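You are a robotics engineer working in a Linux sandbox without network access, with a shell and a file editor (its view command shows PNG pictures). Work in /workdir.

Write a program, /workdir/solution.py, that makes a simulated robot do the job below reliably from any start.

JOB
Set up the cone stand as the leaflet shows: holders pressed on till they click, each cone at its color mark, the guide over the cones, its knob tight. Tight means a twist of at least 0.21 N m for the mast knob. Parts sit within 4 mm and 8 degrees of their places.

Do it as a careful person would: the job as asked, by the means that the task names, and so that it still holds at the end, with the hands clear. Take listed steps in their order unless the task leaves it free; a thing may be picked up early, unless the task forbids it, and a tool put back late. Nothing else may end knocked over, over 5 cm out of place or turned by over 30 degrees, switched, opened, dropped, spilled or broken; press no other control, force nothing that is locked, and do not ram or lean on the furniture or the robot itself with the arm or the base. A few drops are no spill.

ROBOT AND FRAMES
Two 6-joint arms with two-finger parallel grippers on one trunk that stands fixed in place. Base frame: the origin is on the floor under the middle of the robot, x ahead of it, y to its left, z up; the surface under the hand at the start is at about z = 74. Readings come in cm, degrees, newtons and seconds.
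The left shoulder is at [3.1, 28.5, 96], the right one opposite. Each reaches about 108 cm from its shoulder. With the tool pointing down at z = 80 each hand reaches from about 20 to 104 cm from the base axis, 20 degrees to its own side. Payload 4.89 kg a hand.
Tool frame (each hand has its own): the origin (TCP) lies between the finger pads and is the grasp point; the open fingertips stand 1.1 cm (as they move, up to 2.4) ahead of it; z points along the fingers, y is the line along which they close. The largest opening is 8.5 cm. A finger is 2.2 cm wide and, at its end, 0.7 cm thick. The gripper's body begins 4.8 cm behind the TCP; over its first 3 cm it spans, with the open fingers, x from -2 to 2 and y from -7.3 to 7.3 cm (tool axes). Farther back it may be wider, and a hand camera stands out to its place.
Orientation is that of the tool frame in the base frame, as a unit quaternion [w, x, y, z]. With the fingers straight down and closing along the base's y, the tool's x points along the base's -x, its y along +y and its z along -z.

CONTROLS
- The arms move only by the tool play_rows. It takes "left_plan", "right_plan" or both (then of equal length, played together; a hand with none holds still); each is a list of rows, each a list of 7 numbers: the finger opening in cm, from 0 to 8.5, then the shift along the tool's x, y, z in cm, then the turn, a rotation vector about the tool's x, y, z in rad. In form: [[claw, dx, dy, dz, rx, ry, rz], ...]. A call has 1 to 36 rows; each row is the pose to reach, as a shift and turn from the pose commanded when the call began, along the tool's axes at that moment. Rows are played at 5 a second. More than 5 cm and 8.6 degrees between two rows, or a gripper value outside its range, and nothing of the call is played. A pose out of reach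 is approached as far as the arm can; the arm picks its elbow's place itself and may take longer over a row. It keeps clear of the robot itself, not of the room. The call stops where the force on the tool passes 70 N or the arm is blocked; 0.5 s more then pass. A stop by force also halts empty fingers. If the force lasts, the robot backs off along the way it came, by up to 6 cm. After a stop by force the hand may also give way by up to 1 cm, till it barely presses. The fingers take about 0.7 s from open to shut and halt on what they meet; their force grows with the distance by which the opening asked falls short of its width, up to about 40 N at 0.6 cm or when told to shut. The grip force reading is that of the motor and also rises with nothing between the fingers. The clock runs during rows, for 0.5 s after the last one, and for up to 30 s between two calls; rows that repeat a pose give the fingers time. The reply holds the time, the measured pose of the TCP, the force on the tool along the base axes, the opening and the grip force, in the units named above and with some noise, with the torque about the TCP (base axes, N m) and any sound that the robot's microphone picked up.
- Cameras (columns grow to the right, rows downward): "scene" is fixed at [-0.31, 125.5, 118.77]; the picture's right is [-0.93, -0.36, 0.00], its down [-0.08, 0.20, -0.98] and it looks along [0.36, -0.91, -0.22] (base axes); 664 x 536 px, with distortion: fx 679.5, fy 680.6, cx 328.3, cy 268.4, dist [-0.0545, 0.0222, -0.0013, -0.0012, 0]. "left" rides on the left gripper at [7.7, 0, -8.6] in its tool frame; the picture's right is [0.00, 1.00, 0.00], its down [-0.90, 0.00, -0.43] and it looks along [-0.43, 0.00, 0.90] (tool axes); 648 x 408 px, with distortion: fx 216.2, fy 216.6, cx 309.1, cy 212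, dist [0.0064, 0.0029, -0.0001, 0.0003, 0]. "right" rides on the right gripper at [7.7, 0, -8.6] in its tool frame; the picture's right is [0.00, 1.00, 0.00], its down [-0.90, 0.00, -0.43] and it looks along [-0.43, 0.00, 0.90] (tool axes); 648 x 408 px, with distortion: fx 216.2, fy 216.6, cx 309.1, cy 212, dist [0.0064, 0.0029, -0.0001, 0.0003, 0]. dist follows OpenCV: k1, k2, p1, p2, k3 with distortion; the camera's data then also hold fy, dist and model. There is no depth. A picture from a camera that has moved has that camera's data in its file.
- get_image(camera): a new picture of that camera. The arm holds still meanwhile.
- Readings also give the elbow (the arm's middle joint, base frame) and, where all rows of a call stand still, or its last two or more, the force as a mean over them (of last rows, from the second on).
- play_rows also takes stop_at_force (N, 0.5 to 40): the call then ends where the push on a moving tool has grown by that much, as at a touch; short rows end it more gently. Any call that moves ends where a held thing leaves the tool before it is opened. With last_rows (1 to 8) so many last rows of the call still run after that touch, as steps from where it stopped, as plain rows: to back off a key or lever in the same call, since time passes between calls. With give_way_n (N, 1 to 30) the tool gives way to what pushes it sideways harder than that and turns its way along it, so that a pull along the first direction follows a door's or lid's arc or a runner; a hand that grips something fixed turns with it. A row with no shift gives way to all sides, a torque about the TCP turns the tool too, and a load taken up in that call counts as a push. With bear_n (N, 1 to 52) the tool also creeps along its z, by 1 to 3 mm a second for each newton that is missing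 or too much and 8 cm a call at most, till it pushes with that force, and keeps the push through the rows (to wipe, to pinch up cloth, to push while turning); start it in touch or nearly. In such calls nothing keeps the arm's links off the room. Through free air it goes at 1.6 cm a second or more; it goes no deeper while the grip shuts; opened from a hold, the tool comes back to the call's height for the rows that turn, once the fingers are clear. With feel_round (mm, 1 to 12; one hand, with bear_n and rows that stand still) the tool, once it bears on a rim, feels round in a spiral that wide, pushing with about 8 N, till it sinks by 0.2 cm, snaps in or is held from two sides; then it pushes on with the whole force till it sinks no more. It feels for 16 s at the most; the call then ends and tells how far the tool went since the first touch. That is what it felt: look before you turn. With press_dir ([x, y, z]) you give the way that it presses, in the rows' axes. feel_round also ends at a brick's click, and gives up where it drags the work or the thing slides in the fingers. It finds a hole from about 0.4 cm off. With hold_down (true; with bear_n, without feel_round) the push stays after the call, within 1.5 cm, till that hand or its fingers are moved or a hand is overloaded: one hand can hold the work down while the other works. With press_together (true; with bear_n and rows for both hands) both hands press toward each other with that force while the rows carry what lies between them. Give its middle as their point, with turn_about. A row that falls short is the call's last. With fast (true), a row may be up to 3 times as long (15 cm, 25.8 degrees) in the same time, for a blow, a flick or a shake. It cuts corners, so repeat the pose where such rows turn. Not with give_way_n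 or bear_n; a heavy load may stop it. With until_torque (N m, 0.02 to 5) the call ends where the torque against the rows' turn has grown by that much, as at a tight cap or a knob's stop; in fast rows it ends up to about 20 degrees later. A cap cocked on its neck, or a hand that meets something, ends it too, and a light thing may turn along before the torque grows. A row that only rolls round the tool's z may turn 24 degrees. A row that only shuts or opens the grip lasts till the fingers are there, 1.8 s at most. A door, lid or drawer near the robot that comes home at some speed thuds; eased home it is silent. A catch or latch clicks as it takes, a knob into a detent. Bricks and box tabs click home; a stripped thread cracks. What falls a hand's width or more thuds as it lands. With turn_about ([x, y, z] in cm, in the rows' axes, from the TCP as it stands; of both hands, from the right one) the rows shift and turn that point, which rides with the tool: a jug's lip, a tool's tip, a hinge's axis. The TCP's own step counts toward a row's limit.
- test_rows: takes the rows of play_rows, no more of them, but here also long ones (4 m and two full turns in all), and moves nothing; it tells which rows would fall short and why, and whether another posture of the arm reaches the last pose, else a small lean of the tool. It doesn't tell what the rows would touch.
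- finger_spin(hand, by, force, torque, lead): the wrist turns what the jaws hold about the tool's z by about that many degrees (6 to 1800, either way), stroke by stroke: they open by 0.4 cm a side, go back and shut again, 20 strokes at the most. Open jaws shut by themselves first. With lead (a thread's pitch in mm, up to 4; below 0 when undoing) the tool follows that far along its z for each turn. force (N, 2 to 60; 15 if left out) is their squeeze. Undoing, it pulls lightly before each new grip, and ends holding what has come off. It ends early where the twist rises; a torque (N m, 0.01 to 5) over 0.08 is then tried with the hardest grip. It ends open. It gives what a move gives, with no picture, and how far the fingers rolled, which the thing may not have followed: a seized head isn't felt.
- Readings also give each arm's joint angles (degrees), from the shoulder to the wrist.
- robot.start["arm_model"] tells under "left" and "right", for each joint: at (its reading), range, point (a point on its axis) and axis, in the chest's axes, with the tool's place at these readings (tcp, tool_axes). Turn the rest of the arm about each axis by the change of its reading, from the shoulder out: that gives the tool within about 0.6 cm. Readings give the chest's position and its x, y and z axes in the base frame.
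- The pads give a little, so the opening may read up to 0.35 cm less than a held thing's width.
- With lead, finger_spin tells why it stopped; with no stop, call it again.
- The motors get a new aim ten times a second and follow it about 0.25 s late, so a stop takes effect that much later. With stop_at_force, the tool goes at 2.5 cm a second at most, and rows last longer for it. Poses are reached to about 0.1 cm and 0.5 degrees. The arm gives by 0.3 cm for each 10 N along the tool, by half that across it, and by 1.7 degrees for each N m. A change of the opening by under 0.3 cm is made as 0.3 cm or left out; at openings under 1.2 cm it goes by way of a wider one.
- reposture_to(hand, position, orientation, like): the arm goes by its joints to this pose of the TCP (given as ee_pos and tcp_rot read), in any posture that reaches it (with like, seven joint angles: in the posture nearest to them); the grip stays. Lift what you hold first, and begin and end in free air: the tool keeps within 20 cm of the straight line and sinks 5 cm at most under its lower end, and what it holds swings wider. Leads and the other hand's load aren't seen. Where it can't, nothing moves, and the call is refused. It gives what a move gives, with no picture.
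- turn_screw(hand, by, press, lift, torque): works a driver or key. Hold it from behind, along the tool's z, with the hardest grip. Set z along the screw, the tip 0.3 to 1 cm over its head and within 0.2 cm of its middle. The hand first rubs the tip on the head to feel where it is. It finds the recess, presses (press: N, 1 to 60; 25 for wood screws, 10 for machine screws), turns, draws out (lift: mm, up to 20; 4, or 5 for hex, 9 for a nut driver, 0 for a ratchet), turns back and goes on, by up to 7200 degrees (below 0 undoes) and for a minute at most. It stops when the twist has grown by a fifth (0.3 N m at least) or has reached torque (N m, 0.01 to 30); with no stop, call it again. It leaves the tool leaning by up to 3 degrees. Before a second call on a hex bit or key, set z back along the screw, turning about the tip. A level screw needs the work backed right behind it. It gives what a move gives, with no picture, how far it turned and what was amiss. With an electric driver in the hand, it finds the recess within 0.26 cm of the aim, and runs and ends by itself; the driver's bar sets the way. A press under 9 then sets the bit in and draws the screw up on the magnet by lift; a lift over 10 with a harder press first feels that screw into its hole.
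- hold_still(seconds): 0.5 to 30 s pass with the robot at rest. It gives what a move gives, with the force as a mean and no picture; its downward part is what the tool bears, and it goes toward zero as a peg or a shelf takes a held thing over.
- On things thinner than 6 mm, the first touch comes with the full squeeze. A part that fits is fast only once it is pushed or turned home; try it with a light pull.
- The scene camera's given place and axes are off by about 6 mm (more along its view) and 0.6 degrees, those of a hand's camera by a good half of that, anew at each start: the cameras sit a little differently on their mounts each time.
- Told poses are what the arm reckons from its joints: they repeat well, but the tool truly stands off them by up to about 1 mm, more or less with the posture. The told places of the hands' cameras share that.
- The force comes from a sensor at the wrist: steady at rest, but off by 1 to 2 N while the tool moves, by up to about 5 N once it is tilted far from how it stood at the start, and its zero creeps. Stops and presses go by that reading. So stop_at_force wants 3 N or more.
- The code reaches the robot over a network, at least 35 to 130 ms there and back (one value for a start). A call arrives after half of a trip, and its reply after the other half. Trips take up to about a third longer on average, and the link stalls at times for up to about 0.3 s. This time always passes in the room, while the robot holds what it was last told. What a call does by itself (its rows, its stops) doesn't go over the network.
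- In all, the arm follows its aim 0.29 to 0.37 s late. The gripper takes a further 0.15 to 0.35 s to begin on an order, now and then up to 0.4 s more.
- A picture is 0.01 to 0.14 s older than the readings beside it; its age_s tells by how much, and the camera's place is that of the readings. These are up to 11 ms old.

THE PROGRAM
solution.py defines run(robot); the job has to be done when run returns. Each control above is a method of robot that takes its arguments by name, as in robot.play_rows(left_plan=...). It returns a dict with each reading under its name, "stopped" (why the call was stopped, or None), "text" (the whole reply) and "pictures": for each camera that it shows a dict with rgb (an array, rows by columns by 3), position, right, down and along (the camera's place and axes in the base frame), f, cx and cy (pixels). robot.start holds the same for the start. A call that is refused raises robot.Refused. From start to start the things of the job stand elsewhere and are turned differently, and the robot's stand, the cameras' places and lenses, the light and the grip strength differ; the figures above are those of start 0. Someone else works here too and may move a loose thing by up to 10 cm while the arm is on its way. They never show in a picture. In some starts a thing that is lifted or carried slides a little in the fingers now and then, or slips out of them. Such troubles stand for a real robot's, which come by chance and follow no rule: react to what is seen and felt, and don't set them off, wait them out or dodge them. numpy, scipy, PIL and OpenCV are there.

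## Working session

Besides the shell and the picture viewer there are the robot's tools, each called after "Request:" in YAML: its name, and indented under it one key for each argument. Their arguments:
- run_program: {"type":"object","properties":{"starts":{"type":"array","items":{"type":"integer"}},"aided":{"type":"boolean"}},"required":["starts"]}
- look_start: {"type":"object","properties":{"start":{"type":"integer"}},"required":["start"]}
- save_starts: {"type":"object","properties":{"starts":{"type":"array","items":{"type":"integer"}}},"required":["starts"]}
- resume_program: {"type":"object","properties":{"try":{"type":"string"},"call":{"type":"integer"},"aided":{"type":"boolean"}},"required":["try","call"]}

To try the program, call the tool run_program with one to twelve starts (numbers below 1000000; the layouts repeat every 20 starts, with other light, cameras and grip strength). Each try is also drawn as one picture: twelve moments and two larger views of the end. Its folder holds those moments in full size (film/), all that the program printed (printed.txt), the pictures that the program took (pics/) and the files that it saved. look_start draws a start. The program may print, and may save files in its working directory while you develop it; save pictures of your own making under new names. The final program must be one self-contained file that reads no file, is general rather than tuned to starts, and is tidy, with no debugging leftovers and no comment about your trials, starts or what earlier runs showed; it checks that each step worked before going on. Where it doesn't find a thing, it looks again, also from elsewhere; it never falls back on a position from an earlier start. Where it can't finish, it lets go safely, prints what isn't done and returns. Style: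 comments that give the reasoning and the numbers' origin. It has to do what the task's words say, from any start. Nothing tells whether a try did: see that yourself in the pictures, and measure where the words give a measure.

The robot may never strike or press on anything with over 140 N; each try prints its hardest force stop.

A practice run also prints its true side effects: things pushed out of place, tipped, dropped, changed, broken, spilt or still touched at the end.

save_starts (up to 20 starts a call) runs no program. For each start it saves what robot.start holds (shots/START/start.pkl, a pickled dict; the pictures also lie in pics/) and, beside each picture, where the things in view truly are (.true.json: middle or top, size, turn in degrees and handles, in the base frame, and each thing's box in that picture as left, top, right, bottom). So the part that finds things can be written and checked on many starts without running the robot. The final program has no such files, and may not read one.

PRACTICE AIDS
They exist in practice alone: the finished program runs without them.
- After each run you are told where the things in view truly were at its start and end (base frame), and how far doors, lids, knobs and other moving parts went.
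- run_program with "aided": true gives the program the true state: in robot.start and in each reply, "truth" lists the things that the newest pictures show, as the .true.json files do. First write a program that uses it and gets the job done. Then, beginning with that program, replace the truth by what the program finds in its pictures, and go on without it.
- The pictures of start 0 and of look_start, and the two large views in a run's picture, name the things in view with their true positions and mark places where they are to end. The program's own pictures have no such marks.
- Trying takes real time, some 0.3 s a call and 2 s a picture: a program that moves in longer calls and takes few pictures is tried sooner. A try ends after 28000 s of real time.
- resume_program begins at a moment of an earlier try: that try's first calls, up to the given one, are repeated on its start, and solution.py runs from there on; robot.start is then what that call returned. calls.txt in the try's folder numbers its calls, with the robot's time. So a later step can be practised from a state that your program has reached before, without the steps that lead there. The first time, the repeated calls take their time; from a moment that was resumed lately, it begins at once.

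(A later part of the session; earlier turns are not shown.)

Request:
run_program:
  starts: [231,243,247,248,249,250,252,253,255,256,266,278]

```text
start 231: the program ran to its end; ended at 945 s after 576 calls; force stops 0; side effects: none; picture: runs/060_start231/film.png
truly, at the start (base frame, cm): cone stand base middle [72.9, 5.4, 78.7], turned -90.0 degrees; thread cone middle [71.3, 46.2, 80.6], turned 179.0 degrees; thread cone middle [57.5, 26.3, 80.6], turned -36.0 degrees; thread cone middle [71.1, 29.5, 80.6], turned -104.0 degrees; thread cone middle [61.1, 38.3, 80.6], turned -120.0 degrees; lower mast middle [77.1, -16.6, 81.9], turned -90.0 degrees; mast rod middle [77.1, -24.6, 82.7], turned -90.0 degrees; thread guide middle [57.4, 5.2, 77.0], turned -90.0 degrees; cone holder middle [52.0, -14.9, 77.1], turned -73.0 degrees; cone holder middle [52.1, -28.4, 77.1], turned -130.0 degrees; cone holder middle [61.4, -19.9, 77.1], turned 100.0 degrees; cone holder middle [64.2, -35.5, 77.1], turned -101.0 degrees; mast knob middle [59.0, -13.3, 75.8], turned 90.0 degrees; cone stand board middle [66.4, 5.3, 75.6], turned -90.0 degrees; cone stand leaflet middle [96.0, 20.0, 87.3], turned -85.0 degrees
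truly, at the end (base frame, cm): cone stand base middle [72.9, 5.3, 78.7], turned -90.0 degrees; thread cone middle [71.1, 16.6, 82.7], turned 134.0 degrees; thread cone middle [71.1, 9.1, 82.7], turned -81.0 degrees; thread cone middle [71.2, 1.5, 82.7], turned -149.0 degrees; thread cone middle [71.1, -5.9, 82.7], turned -120.0 degrees; lower mast middle [77.4, 5.4, 83.5], turned -90.0 degrees; mast rod middle [77.0, 5.4, 95.3], turned -90.0 degrees; thread guide middle [73.8, 5.5, 100.7], turned -92.0 degrees; cone holder middle [71.1, 9.1, 78.7], turned -87.0 degrees; cone holder middle [71.1, 1.6, 78.7], turned -160.0 degrees; cone holder middle [71.1, 16.6, 78.7], turned 102.0 degrees; cone holder middle [71.2, -5.9, 78.7], turned -132.0 degrees; mast knob middle [76.6, 5.4, 102.8], turned 66.0 degrees
Trouble with the knob: it was gone when the hand got there.
The stand is set up.

start 243: the program ran to its end; ended at 832 s after 525 calls; force stops 0; side effects: none; picture: runs/060_start243/film.png
truly, at the start (base frame, cm): cone stand base middle [67.8, -2.5, 78.7], turned -90.0 degrees; thread cone middle [65.3, 37.7, 80.6], turned -118.0 degrees; thread cone middle [48.4, 20.8, 80.6], turned -25.0 degrees; thread cone middle [66.1, 22.5, 80.6], turned -7.0 degrees; thread cone middle [53.7, 34.1, 80.6], turned 58.0 degrees; lower mast middle [71.9, -24.4, 81.9], turned -90.0 degrees; mast rod middle [72.0, -32.4, 82.7], turned -90.0 degrees; thread guide middle [52.3, -2.5, 77.0], turned -90.0 degrees; cone holder middle [45.5, -27.7, 77.1], turned -64.0 degrees; cone holder middle [46.1, -42.7, 77.1], turned 74.0 degrees; cone holder middle [59.7, -27.3, 77.1], turned 14.0 degrees; cone holder middle [58.3, -40.4, 77.1], turned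 14.0 degrees; mast knob middle [47.3, -19.2, 75.8], turned -160.0 degrees; cone stand board middle [61.3, -2.5, 75.6], turned -90.0 degrees
truly, at the end (base frame, cm): cone stand base middle [67.9, -2.4, 78.7], turned -90.0 degrees; thread cone middle [66.0, 8.9, 82.7], turned -163.0 degrees; thread cone middle [66.1, 1.3, 82.7], turned -70.0 degrees; thread cone middle [66.1, -6.1, 82.7], turned 39.0 degrees; thread cone middle [66.0, -13.6, 82.7], turned 58.0 degrees; lower mast middle [72.3, -2.4, 83.5], turned -90.0 degrees; mast rod middle [71.9, -2.4, 95.3], turned -90.0 degrees; thread guide middle [68.8, -2.3, 100.7], turned -91.0 degrees; cone holder middle [66.0, 1.3, 78.7], turned -110.0 degrees; cone holder middle [66.1, -13.7, 78.7], turned 88.0 degrees; cone holder middle [65.9, 8.8, 78.7], turned 14.0 degrees; cone holder middle [66.0, -6.2, 78.7], turned -16.0 degrees; mast knob middle [71.6, -2.4, 102.8], turned -174.0 degrees
The stand is set up.

start 247: the program ran to its end; ended at 935 s after 553 calls; force stops 0; side effects: none; picture: runs/060_start247/film.png
truly, at the start (base frame, cm): cone stand base middle [78.5, 11.3, 78.7], turned -90.0 degrees; thread cone middle [75.9, 43.7, 80.6], turned -14.0 degrees; thread cone middle [67.5, 35.4, 80.6], turned -101.0 degrees; thread cone middle [78.0, 34.0, 80.6], turned -36.0 degrees; thread cone middle [67.5, 50.1, 80.6], turned 101.0 degrees; lower mast middle [82.4, -10.7, 81.9], turned -90.0 degrees; mast rod middle [82.3, -18.7, 82.7], turned -90.0 degrees; thread guide middle [63.0, 11.4, 77.0], turned -90.0 degrees; cone holder middle [68.6, -13.4, 77.1], turned 72.0 degrees; cone holder middle [66.5, -31.8, 76.9], turned -18.0 degrees; cone holder middle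 [76.7, -9.5, 77.1], turned -121.0 degrees; cone holder middle [76.6, -26.5, 77.1], turned 11.0 degrees; mast knob middle [57.0, -6.1, 75.8], turned 71.0 degrees; cone stand board middle [72.0, 11.3, 75.6], turned -90.0 degrees
truly, at the end (base frame, cm): cone stand base middle [78.5, 11.3, 78.7], turned -90.0 degrees; thread cone middle [76.8, 22.6, 82.7], turned 31.0 degrees; thread cone middle [76.7, 15.0, 82.7], turned -132.0 degrees; thread cone middle [76.7, 7.6, 82.7], turned 9.0 degrees; thread cone middle [76.6, 0.1, 82.7], turned 101.0 degrees; lower mast middle [83.0, 11.3, 83.5], turned -90.0 degrees; mast rod middle [82.6, 11.3, 95.3], turned -90.0 degrees; thread guide middle [79.4, 11.3, 100.7], turned -91.0 degrees; cone holder middle [76.8, 15.0, 78.7], turned 102.0 degrees; cone holder middle [76.7, 0.0, 78.7], turned 87.0 degrees; cone holder middle [76.8, 22.5, 78.7], turned -91.0 degrees; cone holder middle [76.7, 7.5, 78.7], turned 39.0 degrees; mast knob middle [82.2, 11.3, 102.8], turned 54.0 degrees
The stand is set up.

start 248: the program ran to its end; ended at 841 s after 513 calls; force stops 0; side effects: none; picture: runs/060_start248/film.png
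truly, at the start (base frame, cm): cone stand base middle [63.4, 3.7, 78.7], turned -91.0 degrees; thread cone middle [63.3, 41.6, 80.6], turned 68.0 degrees; thread cone middle [50.9, 30.0, 80.6], turned -94.0 degrees; thread cone middle [59.1, 29.8, 80.6], turned -86.0 degrees; thread cone middle [49.0, 40.2, 80.6], turned 114.0 degrees; lower mast middle [67.1, -18.4, 81.9], turned -91.0 degrees; mast rod middle [67.0, -26.4, 82.7], turned -91.0 degrees; thread guide middle [47.8, 3.9, 77.0], turned -91.0 degrees; cone holder middle [43.8, -22.6, 77.1], turned -1.0 degrees; cone holder middle [46.4, -31.6, 77.1], turned 89.0 degrees; cone holder middle [60.5, -21.4, 77.1], turned -74.0 degrees; cone holder middle [63.2, -33.5, 77.1], turned -133.0 degrees; mast knob middle [49.0, -16.5, 75.8], turned 40.0 degrees; cone stand board middle [56.8, 3.8, 75.6], turned -91.0 degrees; cone stand leaflet middle [90.4, -1.4, 87.3], turned -94.0 degrees
truly, at the end (base frame, cm): cone stand base middle [63.4, 3.7, 78.7], turned -91.0 degrees; thread cone middle [61.7, 14.9, 82.7], turned 116.0 degrees; thread cone middle [61.6, 7.5, 82.7], turned -50.0 degrees; thread cone middle [61.5, 0.0, 82.7], turned -36.0 degrees; thread cone middle [61.4, -7.4, 82.7], turned 114.0 degrees; lower mast middle [67.8, 3.6, 83.5], turned -91.0 degrees; mast rod middle [67.4, 3.5, 95.3], turned -91.0 degrees; thread guide middle [64.3, 3.6, 100.7], turned -92.0 degrees; cone holder middle [61.6, 7.5, 78.7], turned -17.0 degrees; cone holder middle [61.4, -7.5, 78.7], turned 120.0 degrees; cone holder middle [61.8, 15.0, 78.7], turned -73.0 degrees; cone holder middle [61.5, 0.0, 78.7], turned -138.0 degrees; mast knob middle [67.1, 3.5, 102.8], turned 20.0 degrees
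The stand is set up.

start 249: the program ran to its end; ended at 939 s after 556 calls; force stops 0; side effects: none; picture: runs/060_start249/film.png
truly, at the start (base frame, cm): cone stand base middle [72.5, -1.6, 78.7], turned -91.0 degrees; thread cone middle [75.5, 30.2, 80.6], turned 176.0 degrees; thread cone middle [52.3, 21.4, 80.6], turned -43.0 degrees; thread cone middle [73.6, 18.7, 80.6], turned 91.0 degrees; thread cone middle [64.6, 36.7, 80.6], turned -81.0 degrees; lower mast middle [76.0, -23.6, 81.9], turned -91.0 degrees; mast rod middle [75.9, -31.6, 82.7], turned -91.0 degrees; thread guide middle [56.9, -1.3, 77.0], turned -91.0 degrees; cone holder middle [55.5, -28.3, 77.1], turned 89.0 degrees; cone holder middle [52.4, -36.0, 77.1], turned 168.0 degrees; cone holder middle [62.0, -33.4, 77.1], turned -102.0 degrees; cone holder middle [72.8, -42.5, 77.1], turned 23.0 degrees; mast knob middle [60.3, -22.0, 75.8], turned 16.0 degrees; cone stand board middle [65.9, -1.4, 75.6], turned -91.0 degrees
truly, at the end (base frame, cm): cone stand base middle [72.5, -1.6, 78.7], turned -91.0 degrees; thread cone middle [71.0, 9.7, 82.7], turned -138.0 degrees; thread cone middle [70.7, 2.2, 82.7], turned 2.0 degrees; thread cone middle [70.6, -5.2, 82.7], turned 121.0 degrees; thread cone middle [70.5, -12.8, 82.7], turned -81.0 degrees; lower mast middle [76.9, -1.7, 83.5], turned -91.0 degrees; mast rod middle [76.5, -1.6, 95.3], turned -91.0 degrees; thread guide middle [73.4, -1.5, 100.7], turned -92.0 degrees; cone holder middle [70.9, 9.7, 78.7], turned 89.0 degrees; cone holder middle [70.6, -5.3, 78.7], turned -162.0 degrees; cone holder middle [70.8, 2.2, 78.7], turned -76.0 degrees; cone holder middle [70.5, -12.8,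 78.7], turned 53.0 degrees; mast knob middle [76.2, -1.6, 102.8], turned -1.0 degrees
Trouble with the holder: it was gone when the hand got there.
The stand is set up.

start 250: the program ran to its end; ended at 936 s after 528 calls; force stops 0; side effects: none; picture: runs/060_start250/film.png
truly, at the start (base frame, cm): cone stand base middle [77.7, -0.1, 78.7], turned -90.0 degrees; thread cone middle [74.7, 34.3, 80.6], turned -144.0 degrees; thread cone middle [61.0, 21.0, 80.6], turned -131.0 degrees; thread cone middle [71.1, 25.0, 80.6], turned 3.0 degrees; thread cone middle [62.8, 35.7, 80.6], turned 58.0 degrees; lower mast middle [81.8, -22.0, 81.9], turned -90.0 degrees; mast rod middle [81.9, -30.0, 82.7], turned -90.0 degrees; thread guide middle [62.1, -0.2, 77.0], turned -90.0 degrees; cone holder middle [58.1, -26.3, 77.1], turned 8.0 degrees; cone holder middle [61.8, -37.5, 77.1], turned -169.0 degrees; cone holder middle [73.6, -29.9, 77.1], turned 47.0 degrees; cone holder middle [76.8, -41.0, 77.1], turned 170.0 degrees; mast knob middle [66.8, -21.5, 75.8], turned -91.0 degrees; cone stand board middle [71.1, -0.1, 75.6], turned -90.0 degrees
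truly, at the end (base frame, cm): cone stand base middle [77.7, -0.1, 78.7], turned -90.0 degrees; thread cone middle [75.8, 11.3, 82.7], turned 171.0 degrees; thread cone middle [75.9, 3.6, 82.7], turned -176.0 degrees; thread cone middle [75.9, -3.9, 82.7], turned -43.0 degrees; thread cone middle [75.9, -11.4, 82.7], turned 58.0 degrees; lower mast middle [82.1, 0.0, 83.5], turned -90.0 degrees; mast rod middle [81.7, -0.1, 95.3], turned -90.0 degrees; thread guide middle [78.6, -0.2, 100.7], turned -90.0 degrees; cone holder middle [75.8, 11.2, 78.7], turned 6.0 degrees; cone holder middle [75.9, -3.8, 78.7], turned 160.0 degrees; cone holder middle [75.8, 3.6, 78.7], turned 3.0 degrees; cone holder middle [75.9, -11.3, 78.7], turned 146.0 degrees; mast knob middle [81.4, -0.2, 102.8], turned -75.0 degrees
Trouble with the holder: it was gone when the hand got there.
The stand is set up.

start 252: the program ran to its end; ended at 957 s after 571 calls; force stops 0; side effects: none; picture: runs/060_start252/film.png
truly, at the start (base frame, cm): cone stand base middle [63.1, 11.0, 78.7], turned -90.0 degrees; thread cone middle [63.8, 43.6, 80.6], turned -33.0 degrees; thread cone middle [49.8, 33.5, 80.6], turned -30.0 degrees; thread cone middle [61.6, 32.8, 80.6], turned 54.0 degrees; thread cone middle [52.2, 51.6, 80.6], turned -80.0 degrees; lower mast middle [67.0, -11.0, 81.9], turned -90.0 degrees; mast rod middle [67.0, -19.0, 82.7], turned -90.0 degrees; thread guide middle [47.5, 11.0, 77.0], turned -90.0 degrees; cone holder middle [43.1, -19.8, 77.1], turned -161.0 degrees; cone holder middle [48.5, -30.5, 77.1], turned 76.0 degrees; cone holder middle [58.8, -13.3, 77.1], turned 153.0 degrees; cone holder middle [62.2, -28.0, 77.1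], turned 93.0 degrees; mast knob middle [43.8, -6.5, 75.8], turned -133.0 degrees; cone stand board middle [56.5, 11.0, 75.6], turned -90.0 degrees
truly, at the end (base frame, cm): cone stand base middle [63.0, 11.0, 78.7], turned -90.0 degrees; thread cone middle [61.2, 22.3, 82.7], turned -77.0 degrees; thread cone middle [61.3, 14.7, 82.7], turned -75.0 degrees; thread cone middle [61.2, 7.3, 82.7], turned 8.0 degrees; thread cone middle [61.1, -0.3, 82.7], turned -80.0 degrees; lower mast middle [67.5, 11.0, 83.5], turned -90.0 degrees; mast rod middle [67.1, 11.0, 95.3], turned -90.0 degrees; thread guide middle [63.9, 11.1, 100.7], turned -92.0 degrees; cone holder middle [61.2, 14.7, 78.7], turned -131.0 degrees; cone holder middle [61.2, -0.3, 78.7], turned 104.0 degrees; cone holder middle [61.2, 22.2, 78.7], turned 155.0 degrees; cone holder middle [61.2, 7.2, 78.7], turned 62.0 degrees; mast knob middle [66.7, 11.0, 102.8], turned -148.0 degrees
Trouble with the holder: it was gone when the hand got there.
The stand is set up.

start 253: the program ran to its end; ended at 879 s after 537 calls; force stops 0; side effects: none; picture: runs/060_start253/film.png
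truly, at the start (base frame, cm): cone stand base middle [72.7, 9.7, 78.7], turned -90.0 degrees; thread cone middle [70.2, 45.4, 80.6], turned -176.0 degrees; thread cone middle [56.9, 36.5, 80.6], turned -92.0 degrees; thread cone middle [69.0, 32.6, 80.6], turned -170.0 degrees; thread cone middle [59.7, 46.4, 80.6], turned -24.0 degrees; lower mast middle [76.8, -12.3, 81.9], turned -90.0 degrees; mast rod middle [76.9, -20.3, 82.7], turned -90.0 degrees; thread guide middle [57.2, 9.6, 77.0], turned -90.0 degrees; cone holder middle [52.6, -14.2, 77.1], turned -64.0 degrees; cone holder middle [54.4, -27.6, 77.1], turned 57.0 degrees; cone holder middle [64.9, -12.6, 77.1], turned -96.0 degrees; cone holder middle [69.7, -30.0, 77.1], turned 103.0 degrees; mast knob middle [58.8, -8.9, 75.8], turned 90.0 degrees; cone stand board middle [66.2, 9.6, 75.6], turned -90.0 degrees
truly, at the end (base frame, cm): cone stand base middle [72.7, 9.6, 78.7], turned -90.0 degrees; thread cone middle [70.8, 20.8, 82.7], turned 139.0 degrees; thread cone middle [70.9, 13.4, 82.7], turned -137.0 degrees; thread cone middle [70.9, 5.8, 82.7], turned 161.0 degrees; thread cone middle [71.0, -1.6, 82.7], turned -24.0 degrees; lower mast middle [77.1, 9.7, 83.5], turned -90.0 degrees; mast rod middle [76.7, 9.7, 95.3], turned -90.0 degrees; thread guide middle [73.6, 9.7, 100.7], turned -90.0 degrees; cone holder middle [70.9, 13.4, 78.7], turned -96.0 degrees; cone holder middle [70.9, -1.6, 78.7], turned 28.0 degrees; cone holder middle [70.8, 20.9, 78.7], turned -97.0 degrees; cone holder middle [70.9, 5.9, 78.7], turned 76.0 degrees; mast knob middle [76.4, 9.7, 102.8], turned 76.0 degrees
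The stand is set up.

start 255: the program ran to its end; ended at 865 s after 500 calls; force stops 0; side effects: none; picture: runs/060_start255/film.png
truly, at the start (base frame, cm): cone stand base middle [78.1, 6.0, 78.7], turned -90.0 degrees; thread cone middle [77.6, 46.5, 80.6], turned 52.0 degrees; thread cone middle [60.7, 30.4, 80.6], turned -168.0 degrees; thread cone middle [72.9, 28.1, 80.6], turned -176.0 degrees; thread cone middle [65.1, 46.9, 80.6], turned 71.0 degrees; lower mast middle [82.0, -16.0, 81.9], turned -90.0 degrees; mast rod middle [82.0, -24.0, 82.7], turned -90.0 degrees; thread guide middle [62.5, 6.0, 77.0], turned -90.0 degrees; cone holder middle [66.4, -20.8, 77.1], turned 72.0 degrees; cone holder middle [59.2, -34.8, 77.1], turned -101.0 degrees; cone holder middle [75.2, -21.6, 77.1], turned -152.0 degrees; cone holder middle [75.6, -31.5, 77.1], turned -50.0 degrees; mast knob middle [69.4, -13.0, 75.8], turned -19.0 degrees; cone stand board middle [71.5, 6.0, 75.6], turned -90.0 degrees
truly, at the end (base frame, cm): cone stand base middle [78.0, 6.0, 78.7], turned -90.0 degrees; thread cone middle [76.2, 17.2, 82.7], turned 82.0 degrees; thread cone middle [76.2, 9.7, 82.7], turned -139.0 degrees; thread cone middle [76.2, 2.3, 82.7], turned 154.0 degrees; thread cone middle [76.2, -5.3, 82.7], turned 70.0 degrees; lower mast middle [82.5, 6.0, 83.5], turned -90.0 degrees; mast rod middle [82.1, 6.0, 95.3], turned -90.0 degrees; thread guide middle [79.0, 6.0, 100.7], turned -91.0 degrees; cone holder middle [76.2, 9.7, 78.7], turned 87.0 degrees; cone holder middle [76.2, -5.2, 78.7], turned -136.0 degrees; cone holder middle [76.2, 17.2, 78.7], turned -119.0 degrees; cone holder middle [76.2, 2.2, 78.7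], turned -80.0 degrees; mast knob middle [81.7, 5.9, 102.8], turned -51.0 degrees
The stand is set up.

start 256: the program ran to its end; ended at 1066 s after 609 calls; force stops 0; side effects: none; picture: runs/060_start256/film.png
truly, at the start (base frame, cm): cone stand base middle [77.1, 3.4, 78.7], turned -87.0 degrees; thread cone middle [70.8, 38.1, 80.6], turned 158.0 degrees; thread cone middle [65.5, 29.3, 80.6], turned -102.0 degrees; thread cone middle [80.4, 27.1, 80.6], turned 98.0 degrees; thread cone middle [66.2, 47.4, 80.6], turned -42.0 degrees; lower mast middle [82.0, -16.0, 81.9], turned -90.0 degrees; mast rod middle [82.0, -24.0, 82.7], turned -90.0 degrees; thread guide middle [62.5, 6.0, 77.0], turned -90.0 degrees; cone holder middle [54.0, -23.1, 76.8], turned -81.0 degrees; cone holder middle [61.4, -31.6, 77.1], turned 128.0 degrees; cone holder middle [72.9, -16.6, 77.1], turned -9.0 degrees; cone holder middle [69.8, -32.1, 77.1], turned 123.0 degrees; mast knob middle [62.5, -11.8, 75.8], turned -145.0 degrees; cone stand board middle [71.5, 6.0, 75.6], turned -90.0 degrees
truly, at the end (base frame, cm): cone stand base middle [77.2, 3.4, 78.7], turned -87.0 degrees; thread cone middle [74.7, 14.5, 82.7], turned 126.0 degrees; thread cone middle [75.1, 7.1, 82.7], turned -145.0 degrees; thread cone middle [75.5, -0.4, 82.7], turned 71.0 degrees; thread cone middle [75.9, -7.8, 82.7], turned -35.0 degrees; lower mast middle [81.6, 3.7, 83.5], turned -87.0 degrees; mast rod middle [81.2, 3.6, 95.3], turned -87.0 degrees; thread guide middle [78.1, 3.3, 100.7], turned -88.0 degrees; cone holder middle [75.2, 7.1, 78.7], turned -116.0 degrees; cone holder middle [75.9, -7.9, 78.7], turned 88.0 degrees; cone holder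 middle [74.7, 14.6, 78.7], turned 2.0 degrees; cone holder middle [75.5, -0.4, 78.7], turned 95.0 degrees; mast knob middle [80.9, 3.5, 102.8], turned -159.0 degrees
Trouble with the holder: stopped in row 9 (right hand): the held thing left the tool.
Trouble with the holder: it was gone when the hand got there.
Trouble with the cone: stopped in row 5 (left hand): the held thing left the tool.
The stand is set up.

start 266: the program ran to its end; ended at 981 s after 545 calls; force stops 0; side effects: none; picture: runs/060_start266/film.png
truly, at the start (base frame, cm): cone stand base middle [78.1, -4.0, 78.7], turned -90.0 degrees; thread cone middle [75.4, 34.6, 80.6], turned 147.0 degrees; thread cone middle [56.8, 14.9, 80.6], turned -26.0 degrees; thread cone middle [78.9, 15.9, 80.6], turned -177.0 degrees; thread cone middle [66.4, 34.9, 80.6], turned 158.0 degrees; lower mast middle [82.0, -26.0, 81.9], turned -90.0 degrees; mast rod middle [82.0, -34.0, 82.7], turned -90.0 degrees; thread guide middle [62.5, -4.0, 77.0], turned -90.0 degrees; cone holder middle [65.0, -30.6, 77.1], turned 4.0 degrees; cone holder middle [63.7, -47.4, 76.8], turned 168.0 degrees; cone holder middle [74.0, -31.0, 77.1], turned 86.0 degrees; cone holder middle [74.2, -45.2, 77.1], turned 97.0 degrees; mast knob middle [67.8, -22.8, 75.8], turned -53.0 degrees; cone stand board middle [71.5, -4.0, 75.6], turned -90.0 degrees
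truly, at the end (base frame, cm): cone stand base middle [78.0, -4.0, 78.7], turned -90.0 degrees; thread cone middle [76.1, 7.3, 82.7], turned 101.0 degrees; thread cone middle [76.3, -0.3, 82.7], turned -62.0 degrees; thread cone middle [76.1, -7.8, 82.7], turned 166.0 degrees; thread cone middle [76.2, -15.2, 82.7], turned 121.0 degrees; lower mast middle [82.5, -4.0, 83.5], turned -90.0 degrees; mast rod middle [82.1, -4.0, 95.3], turned -90.0 degrees; thread guide middle [78.9, -3.9, 100.7], turned -92.0 degrees; cone holder middle [76.2, -0.2, 78.7], turned 33.0 degrees; cone holder middle [76.2, -15.2, 78.7], turned 138.0 degrees; cone holder middle [76.2, 7.3, 78.7], turned 115.0 degrees; cone holder middle [76.2, -7.7, 78.7], turned 127.0 degrees; mast knob middle [81.7, -4.0, 102.8], turned -56.0 degrees
Trouble with the cone: stopped in row 4 (left hand): the held thing left the tool.
The stand is set up.

start 278: the program ran to its end; ended at 952 s after 536 calls; force stops 0; side effects: none; picture: runs/060_start278/film.png
truly, at the start (base frame, cm): cone stand base middle [78.0, 11.0, 78.7], turned -90.0 degrees; thread cone middle [78.9, 47.2, 80.6], turned -134.0 degrees; thread cone middle [56.9, 39.7, 80.6], turned -168.0 degrees; thread cone middle [68.7, 32.0, 80.6], turned 94.0 degrees; thread cone middle [66.5, 46.0, 80.6], turned 79.0 degrees; lower mast middle [82.0, -11.0, 81.9], turned -90.0 degrees; mast rod middle [82.0, -19.0, 82.7], turned -90.0 degrees; thread guide middle [62.5, 11.0, 77.0], turned -90.0 degrees; cone holder middle [63.0, -19.0, 77.1], turned 9.0 degrees; cone holder middle [57.2, -27.2, 77.1], turned -128.0 degrees; cone holder middle [73.7, -13.5, 77.1], turned -154.0 degrees; cone holder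 middle [69.7, -27.9, 77.1], turned 20.0 degrees; mast knob middle [54.8, -8.1, 75.5], turned -18.0 degrees; cone stand board middle [71.5, 11.0, 75.6], turned -90.0 degrees
truly, at the end (base frame, cm): cone stand base middle [78.0, 11.0, 78.7], turned -90.0 degrees; thread cone middle [76.3, 22.2, 82.7], turned -104.0 degrees; thread cone middle [76.2, 14.8, 82.7], turned -138.0 degrees; thread cone middle [76.3, 7.2, 82.7], turned 48.0 degrees; thread cone middle [76.2, -0.2, 82.7], turned 78.0 degrees; lower mast middle [82.5, 11.0, 83.5], turned -90.0 degrees; mast rod middle [82.1, 11.0, 95.3], turned -90.0 degrees; thread guide middle [79.0, 11.0, 100.7], turned -91.0 degrees; cone holder middle [76.2, 14.7, 78.7], turned 36.0 degrees; cone holder middle [76.2, -0.2, 78.7], turned -158.0 degrees; cone holder middle [76.3, 22.3, 78.7], turned -125.0 degrees; cone holder middle [76.2, 7.3, 78.7], turned -11.0 degrees; mast knob middle [81.7, 11.0, 102.8], turned -25.0 degrees
The stand is set up.
```

```bash
cd /workdir; cmp solution.py final_v6.py && cmp solution.py runs/060_start278/solution.py && echo "same as the tried version"; grep -c DEV solution.py; grep -nE "open\(|pickle|truth|imwrite" solution.py; python3 -c "
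from PIL import Image, ImageDraw
import glob
S=(231, 243, 247, 248, 249, 250, 252, 253, 255, 256, 266, 278)
w,h=648,300
o=Image.new('RGB',(3*w,4*h))
for i,s in enumerate(S):
    f=sorted(glob.glob(f'runs/060_start{s}/pics/*.png'))[-1]
    im=Image.open(f).convert('RGB').crop((0,40,648,340)); ImageDraw.Draw(im).text((5,5),f,fill=(255,255,0))
    o.paste(im,((i%3)*w,(i//3)*h))
o.save('/tmp/last12.png')
"; for s in 243 247 248 249 250 252 253 255 256 266 278; do ls -d runs/*_start$s | wc -l; done | tr '\n' ' '; echo; cat runs/060_*/printed.txt | sort | uniq -c
```

```text
same as the tried version
0
1 1 1 1 1 1 1 1 1 1 1 
     12 The stand is set up.
      1 Trouble with the cone: stopped in row 4 (left hand): the held thing left the tool.
      1 Trouble with the cone: stopped in row 5 (left hand): the held thing left the tool.
      4 Trouble with the holder: it was gone when the hand got there.
      1 Trouble with the holder: stopped in row 9 (right hand): the held thing left the tool.
      1 Trouble with the knob: it was gone when the hand got there.
```

View /tmp/last12.png

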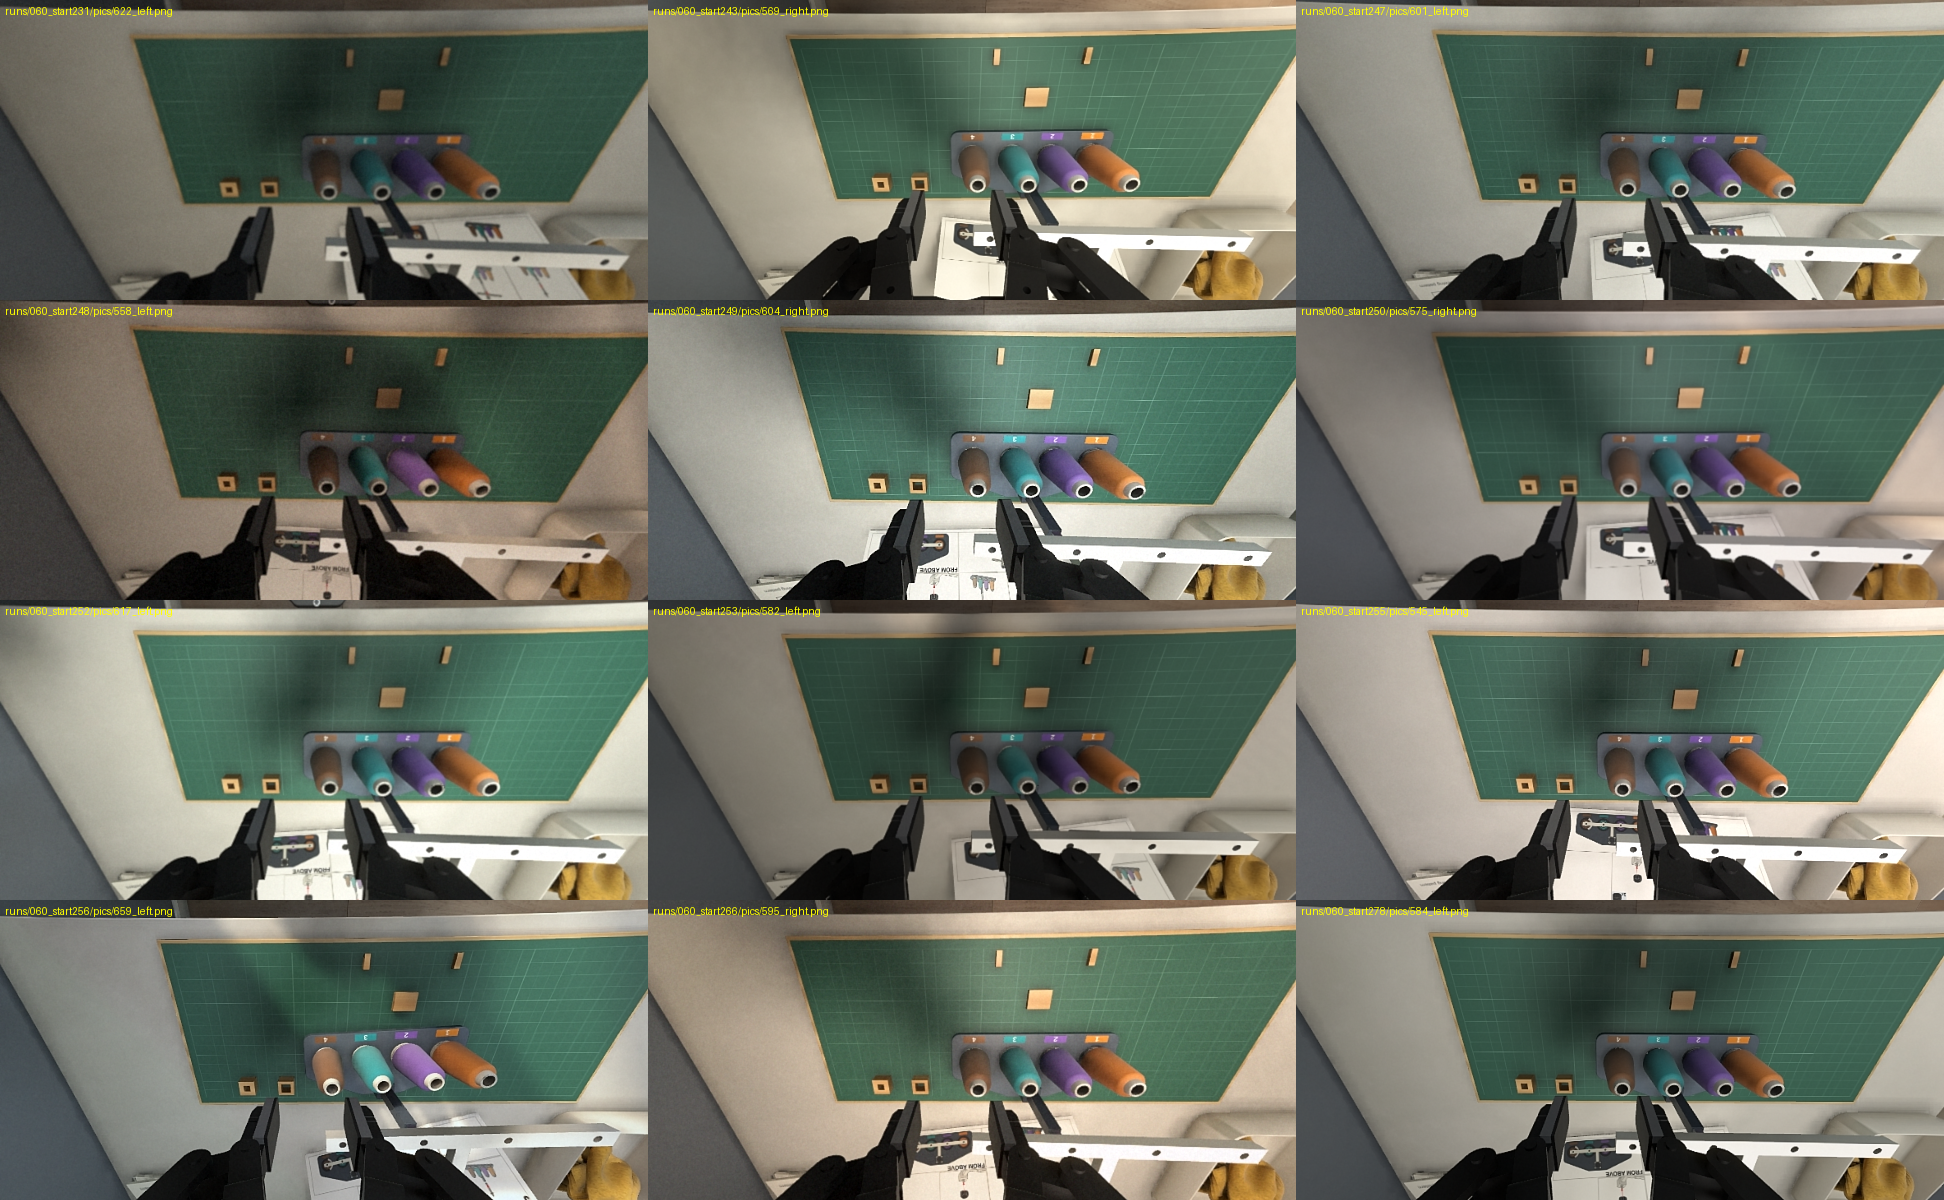

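```bash
cd /workdir && cmp solution.py final_v6.py && echo identical && python3 -m py_compile solution.py && echo compiles && wc -l solution.py && grep -nE "open\(|np\.load|pickle|imread|imwrite|truth|DEV" solution.py | head
```

```text
identical
compiles
2127 solution.py
```

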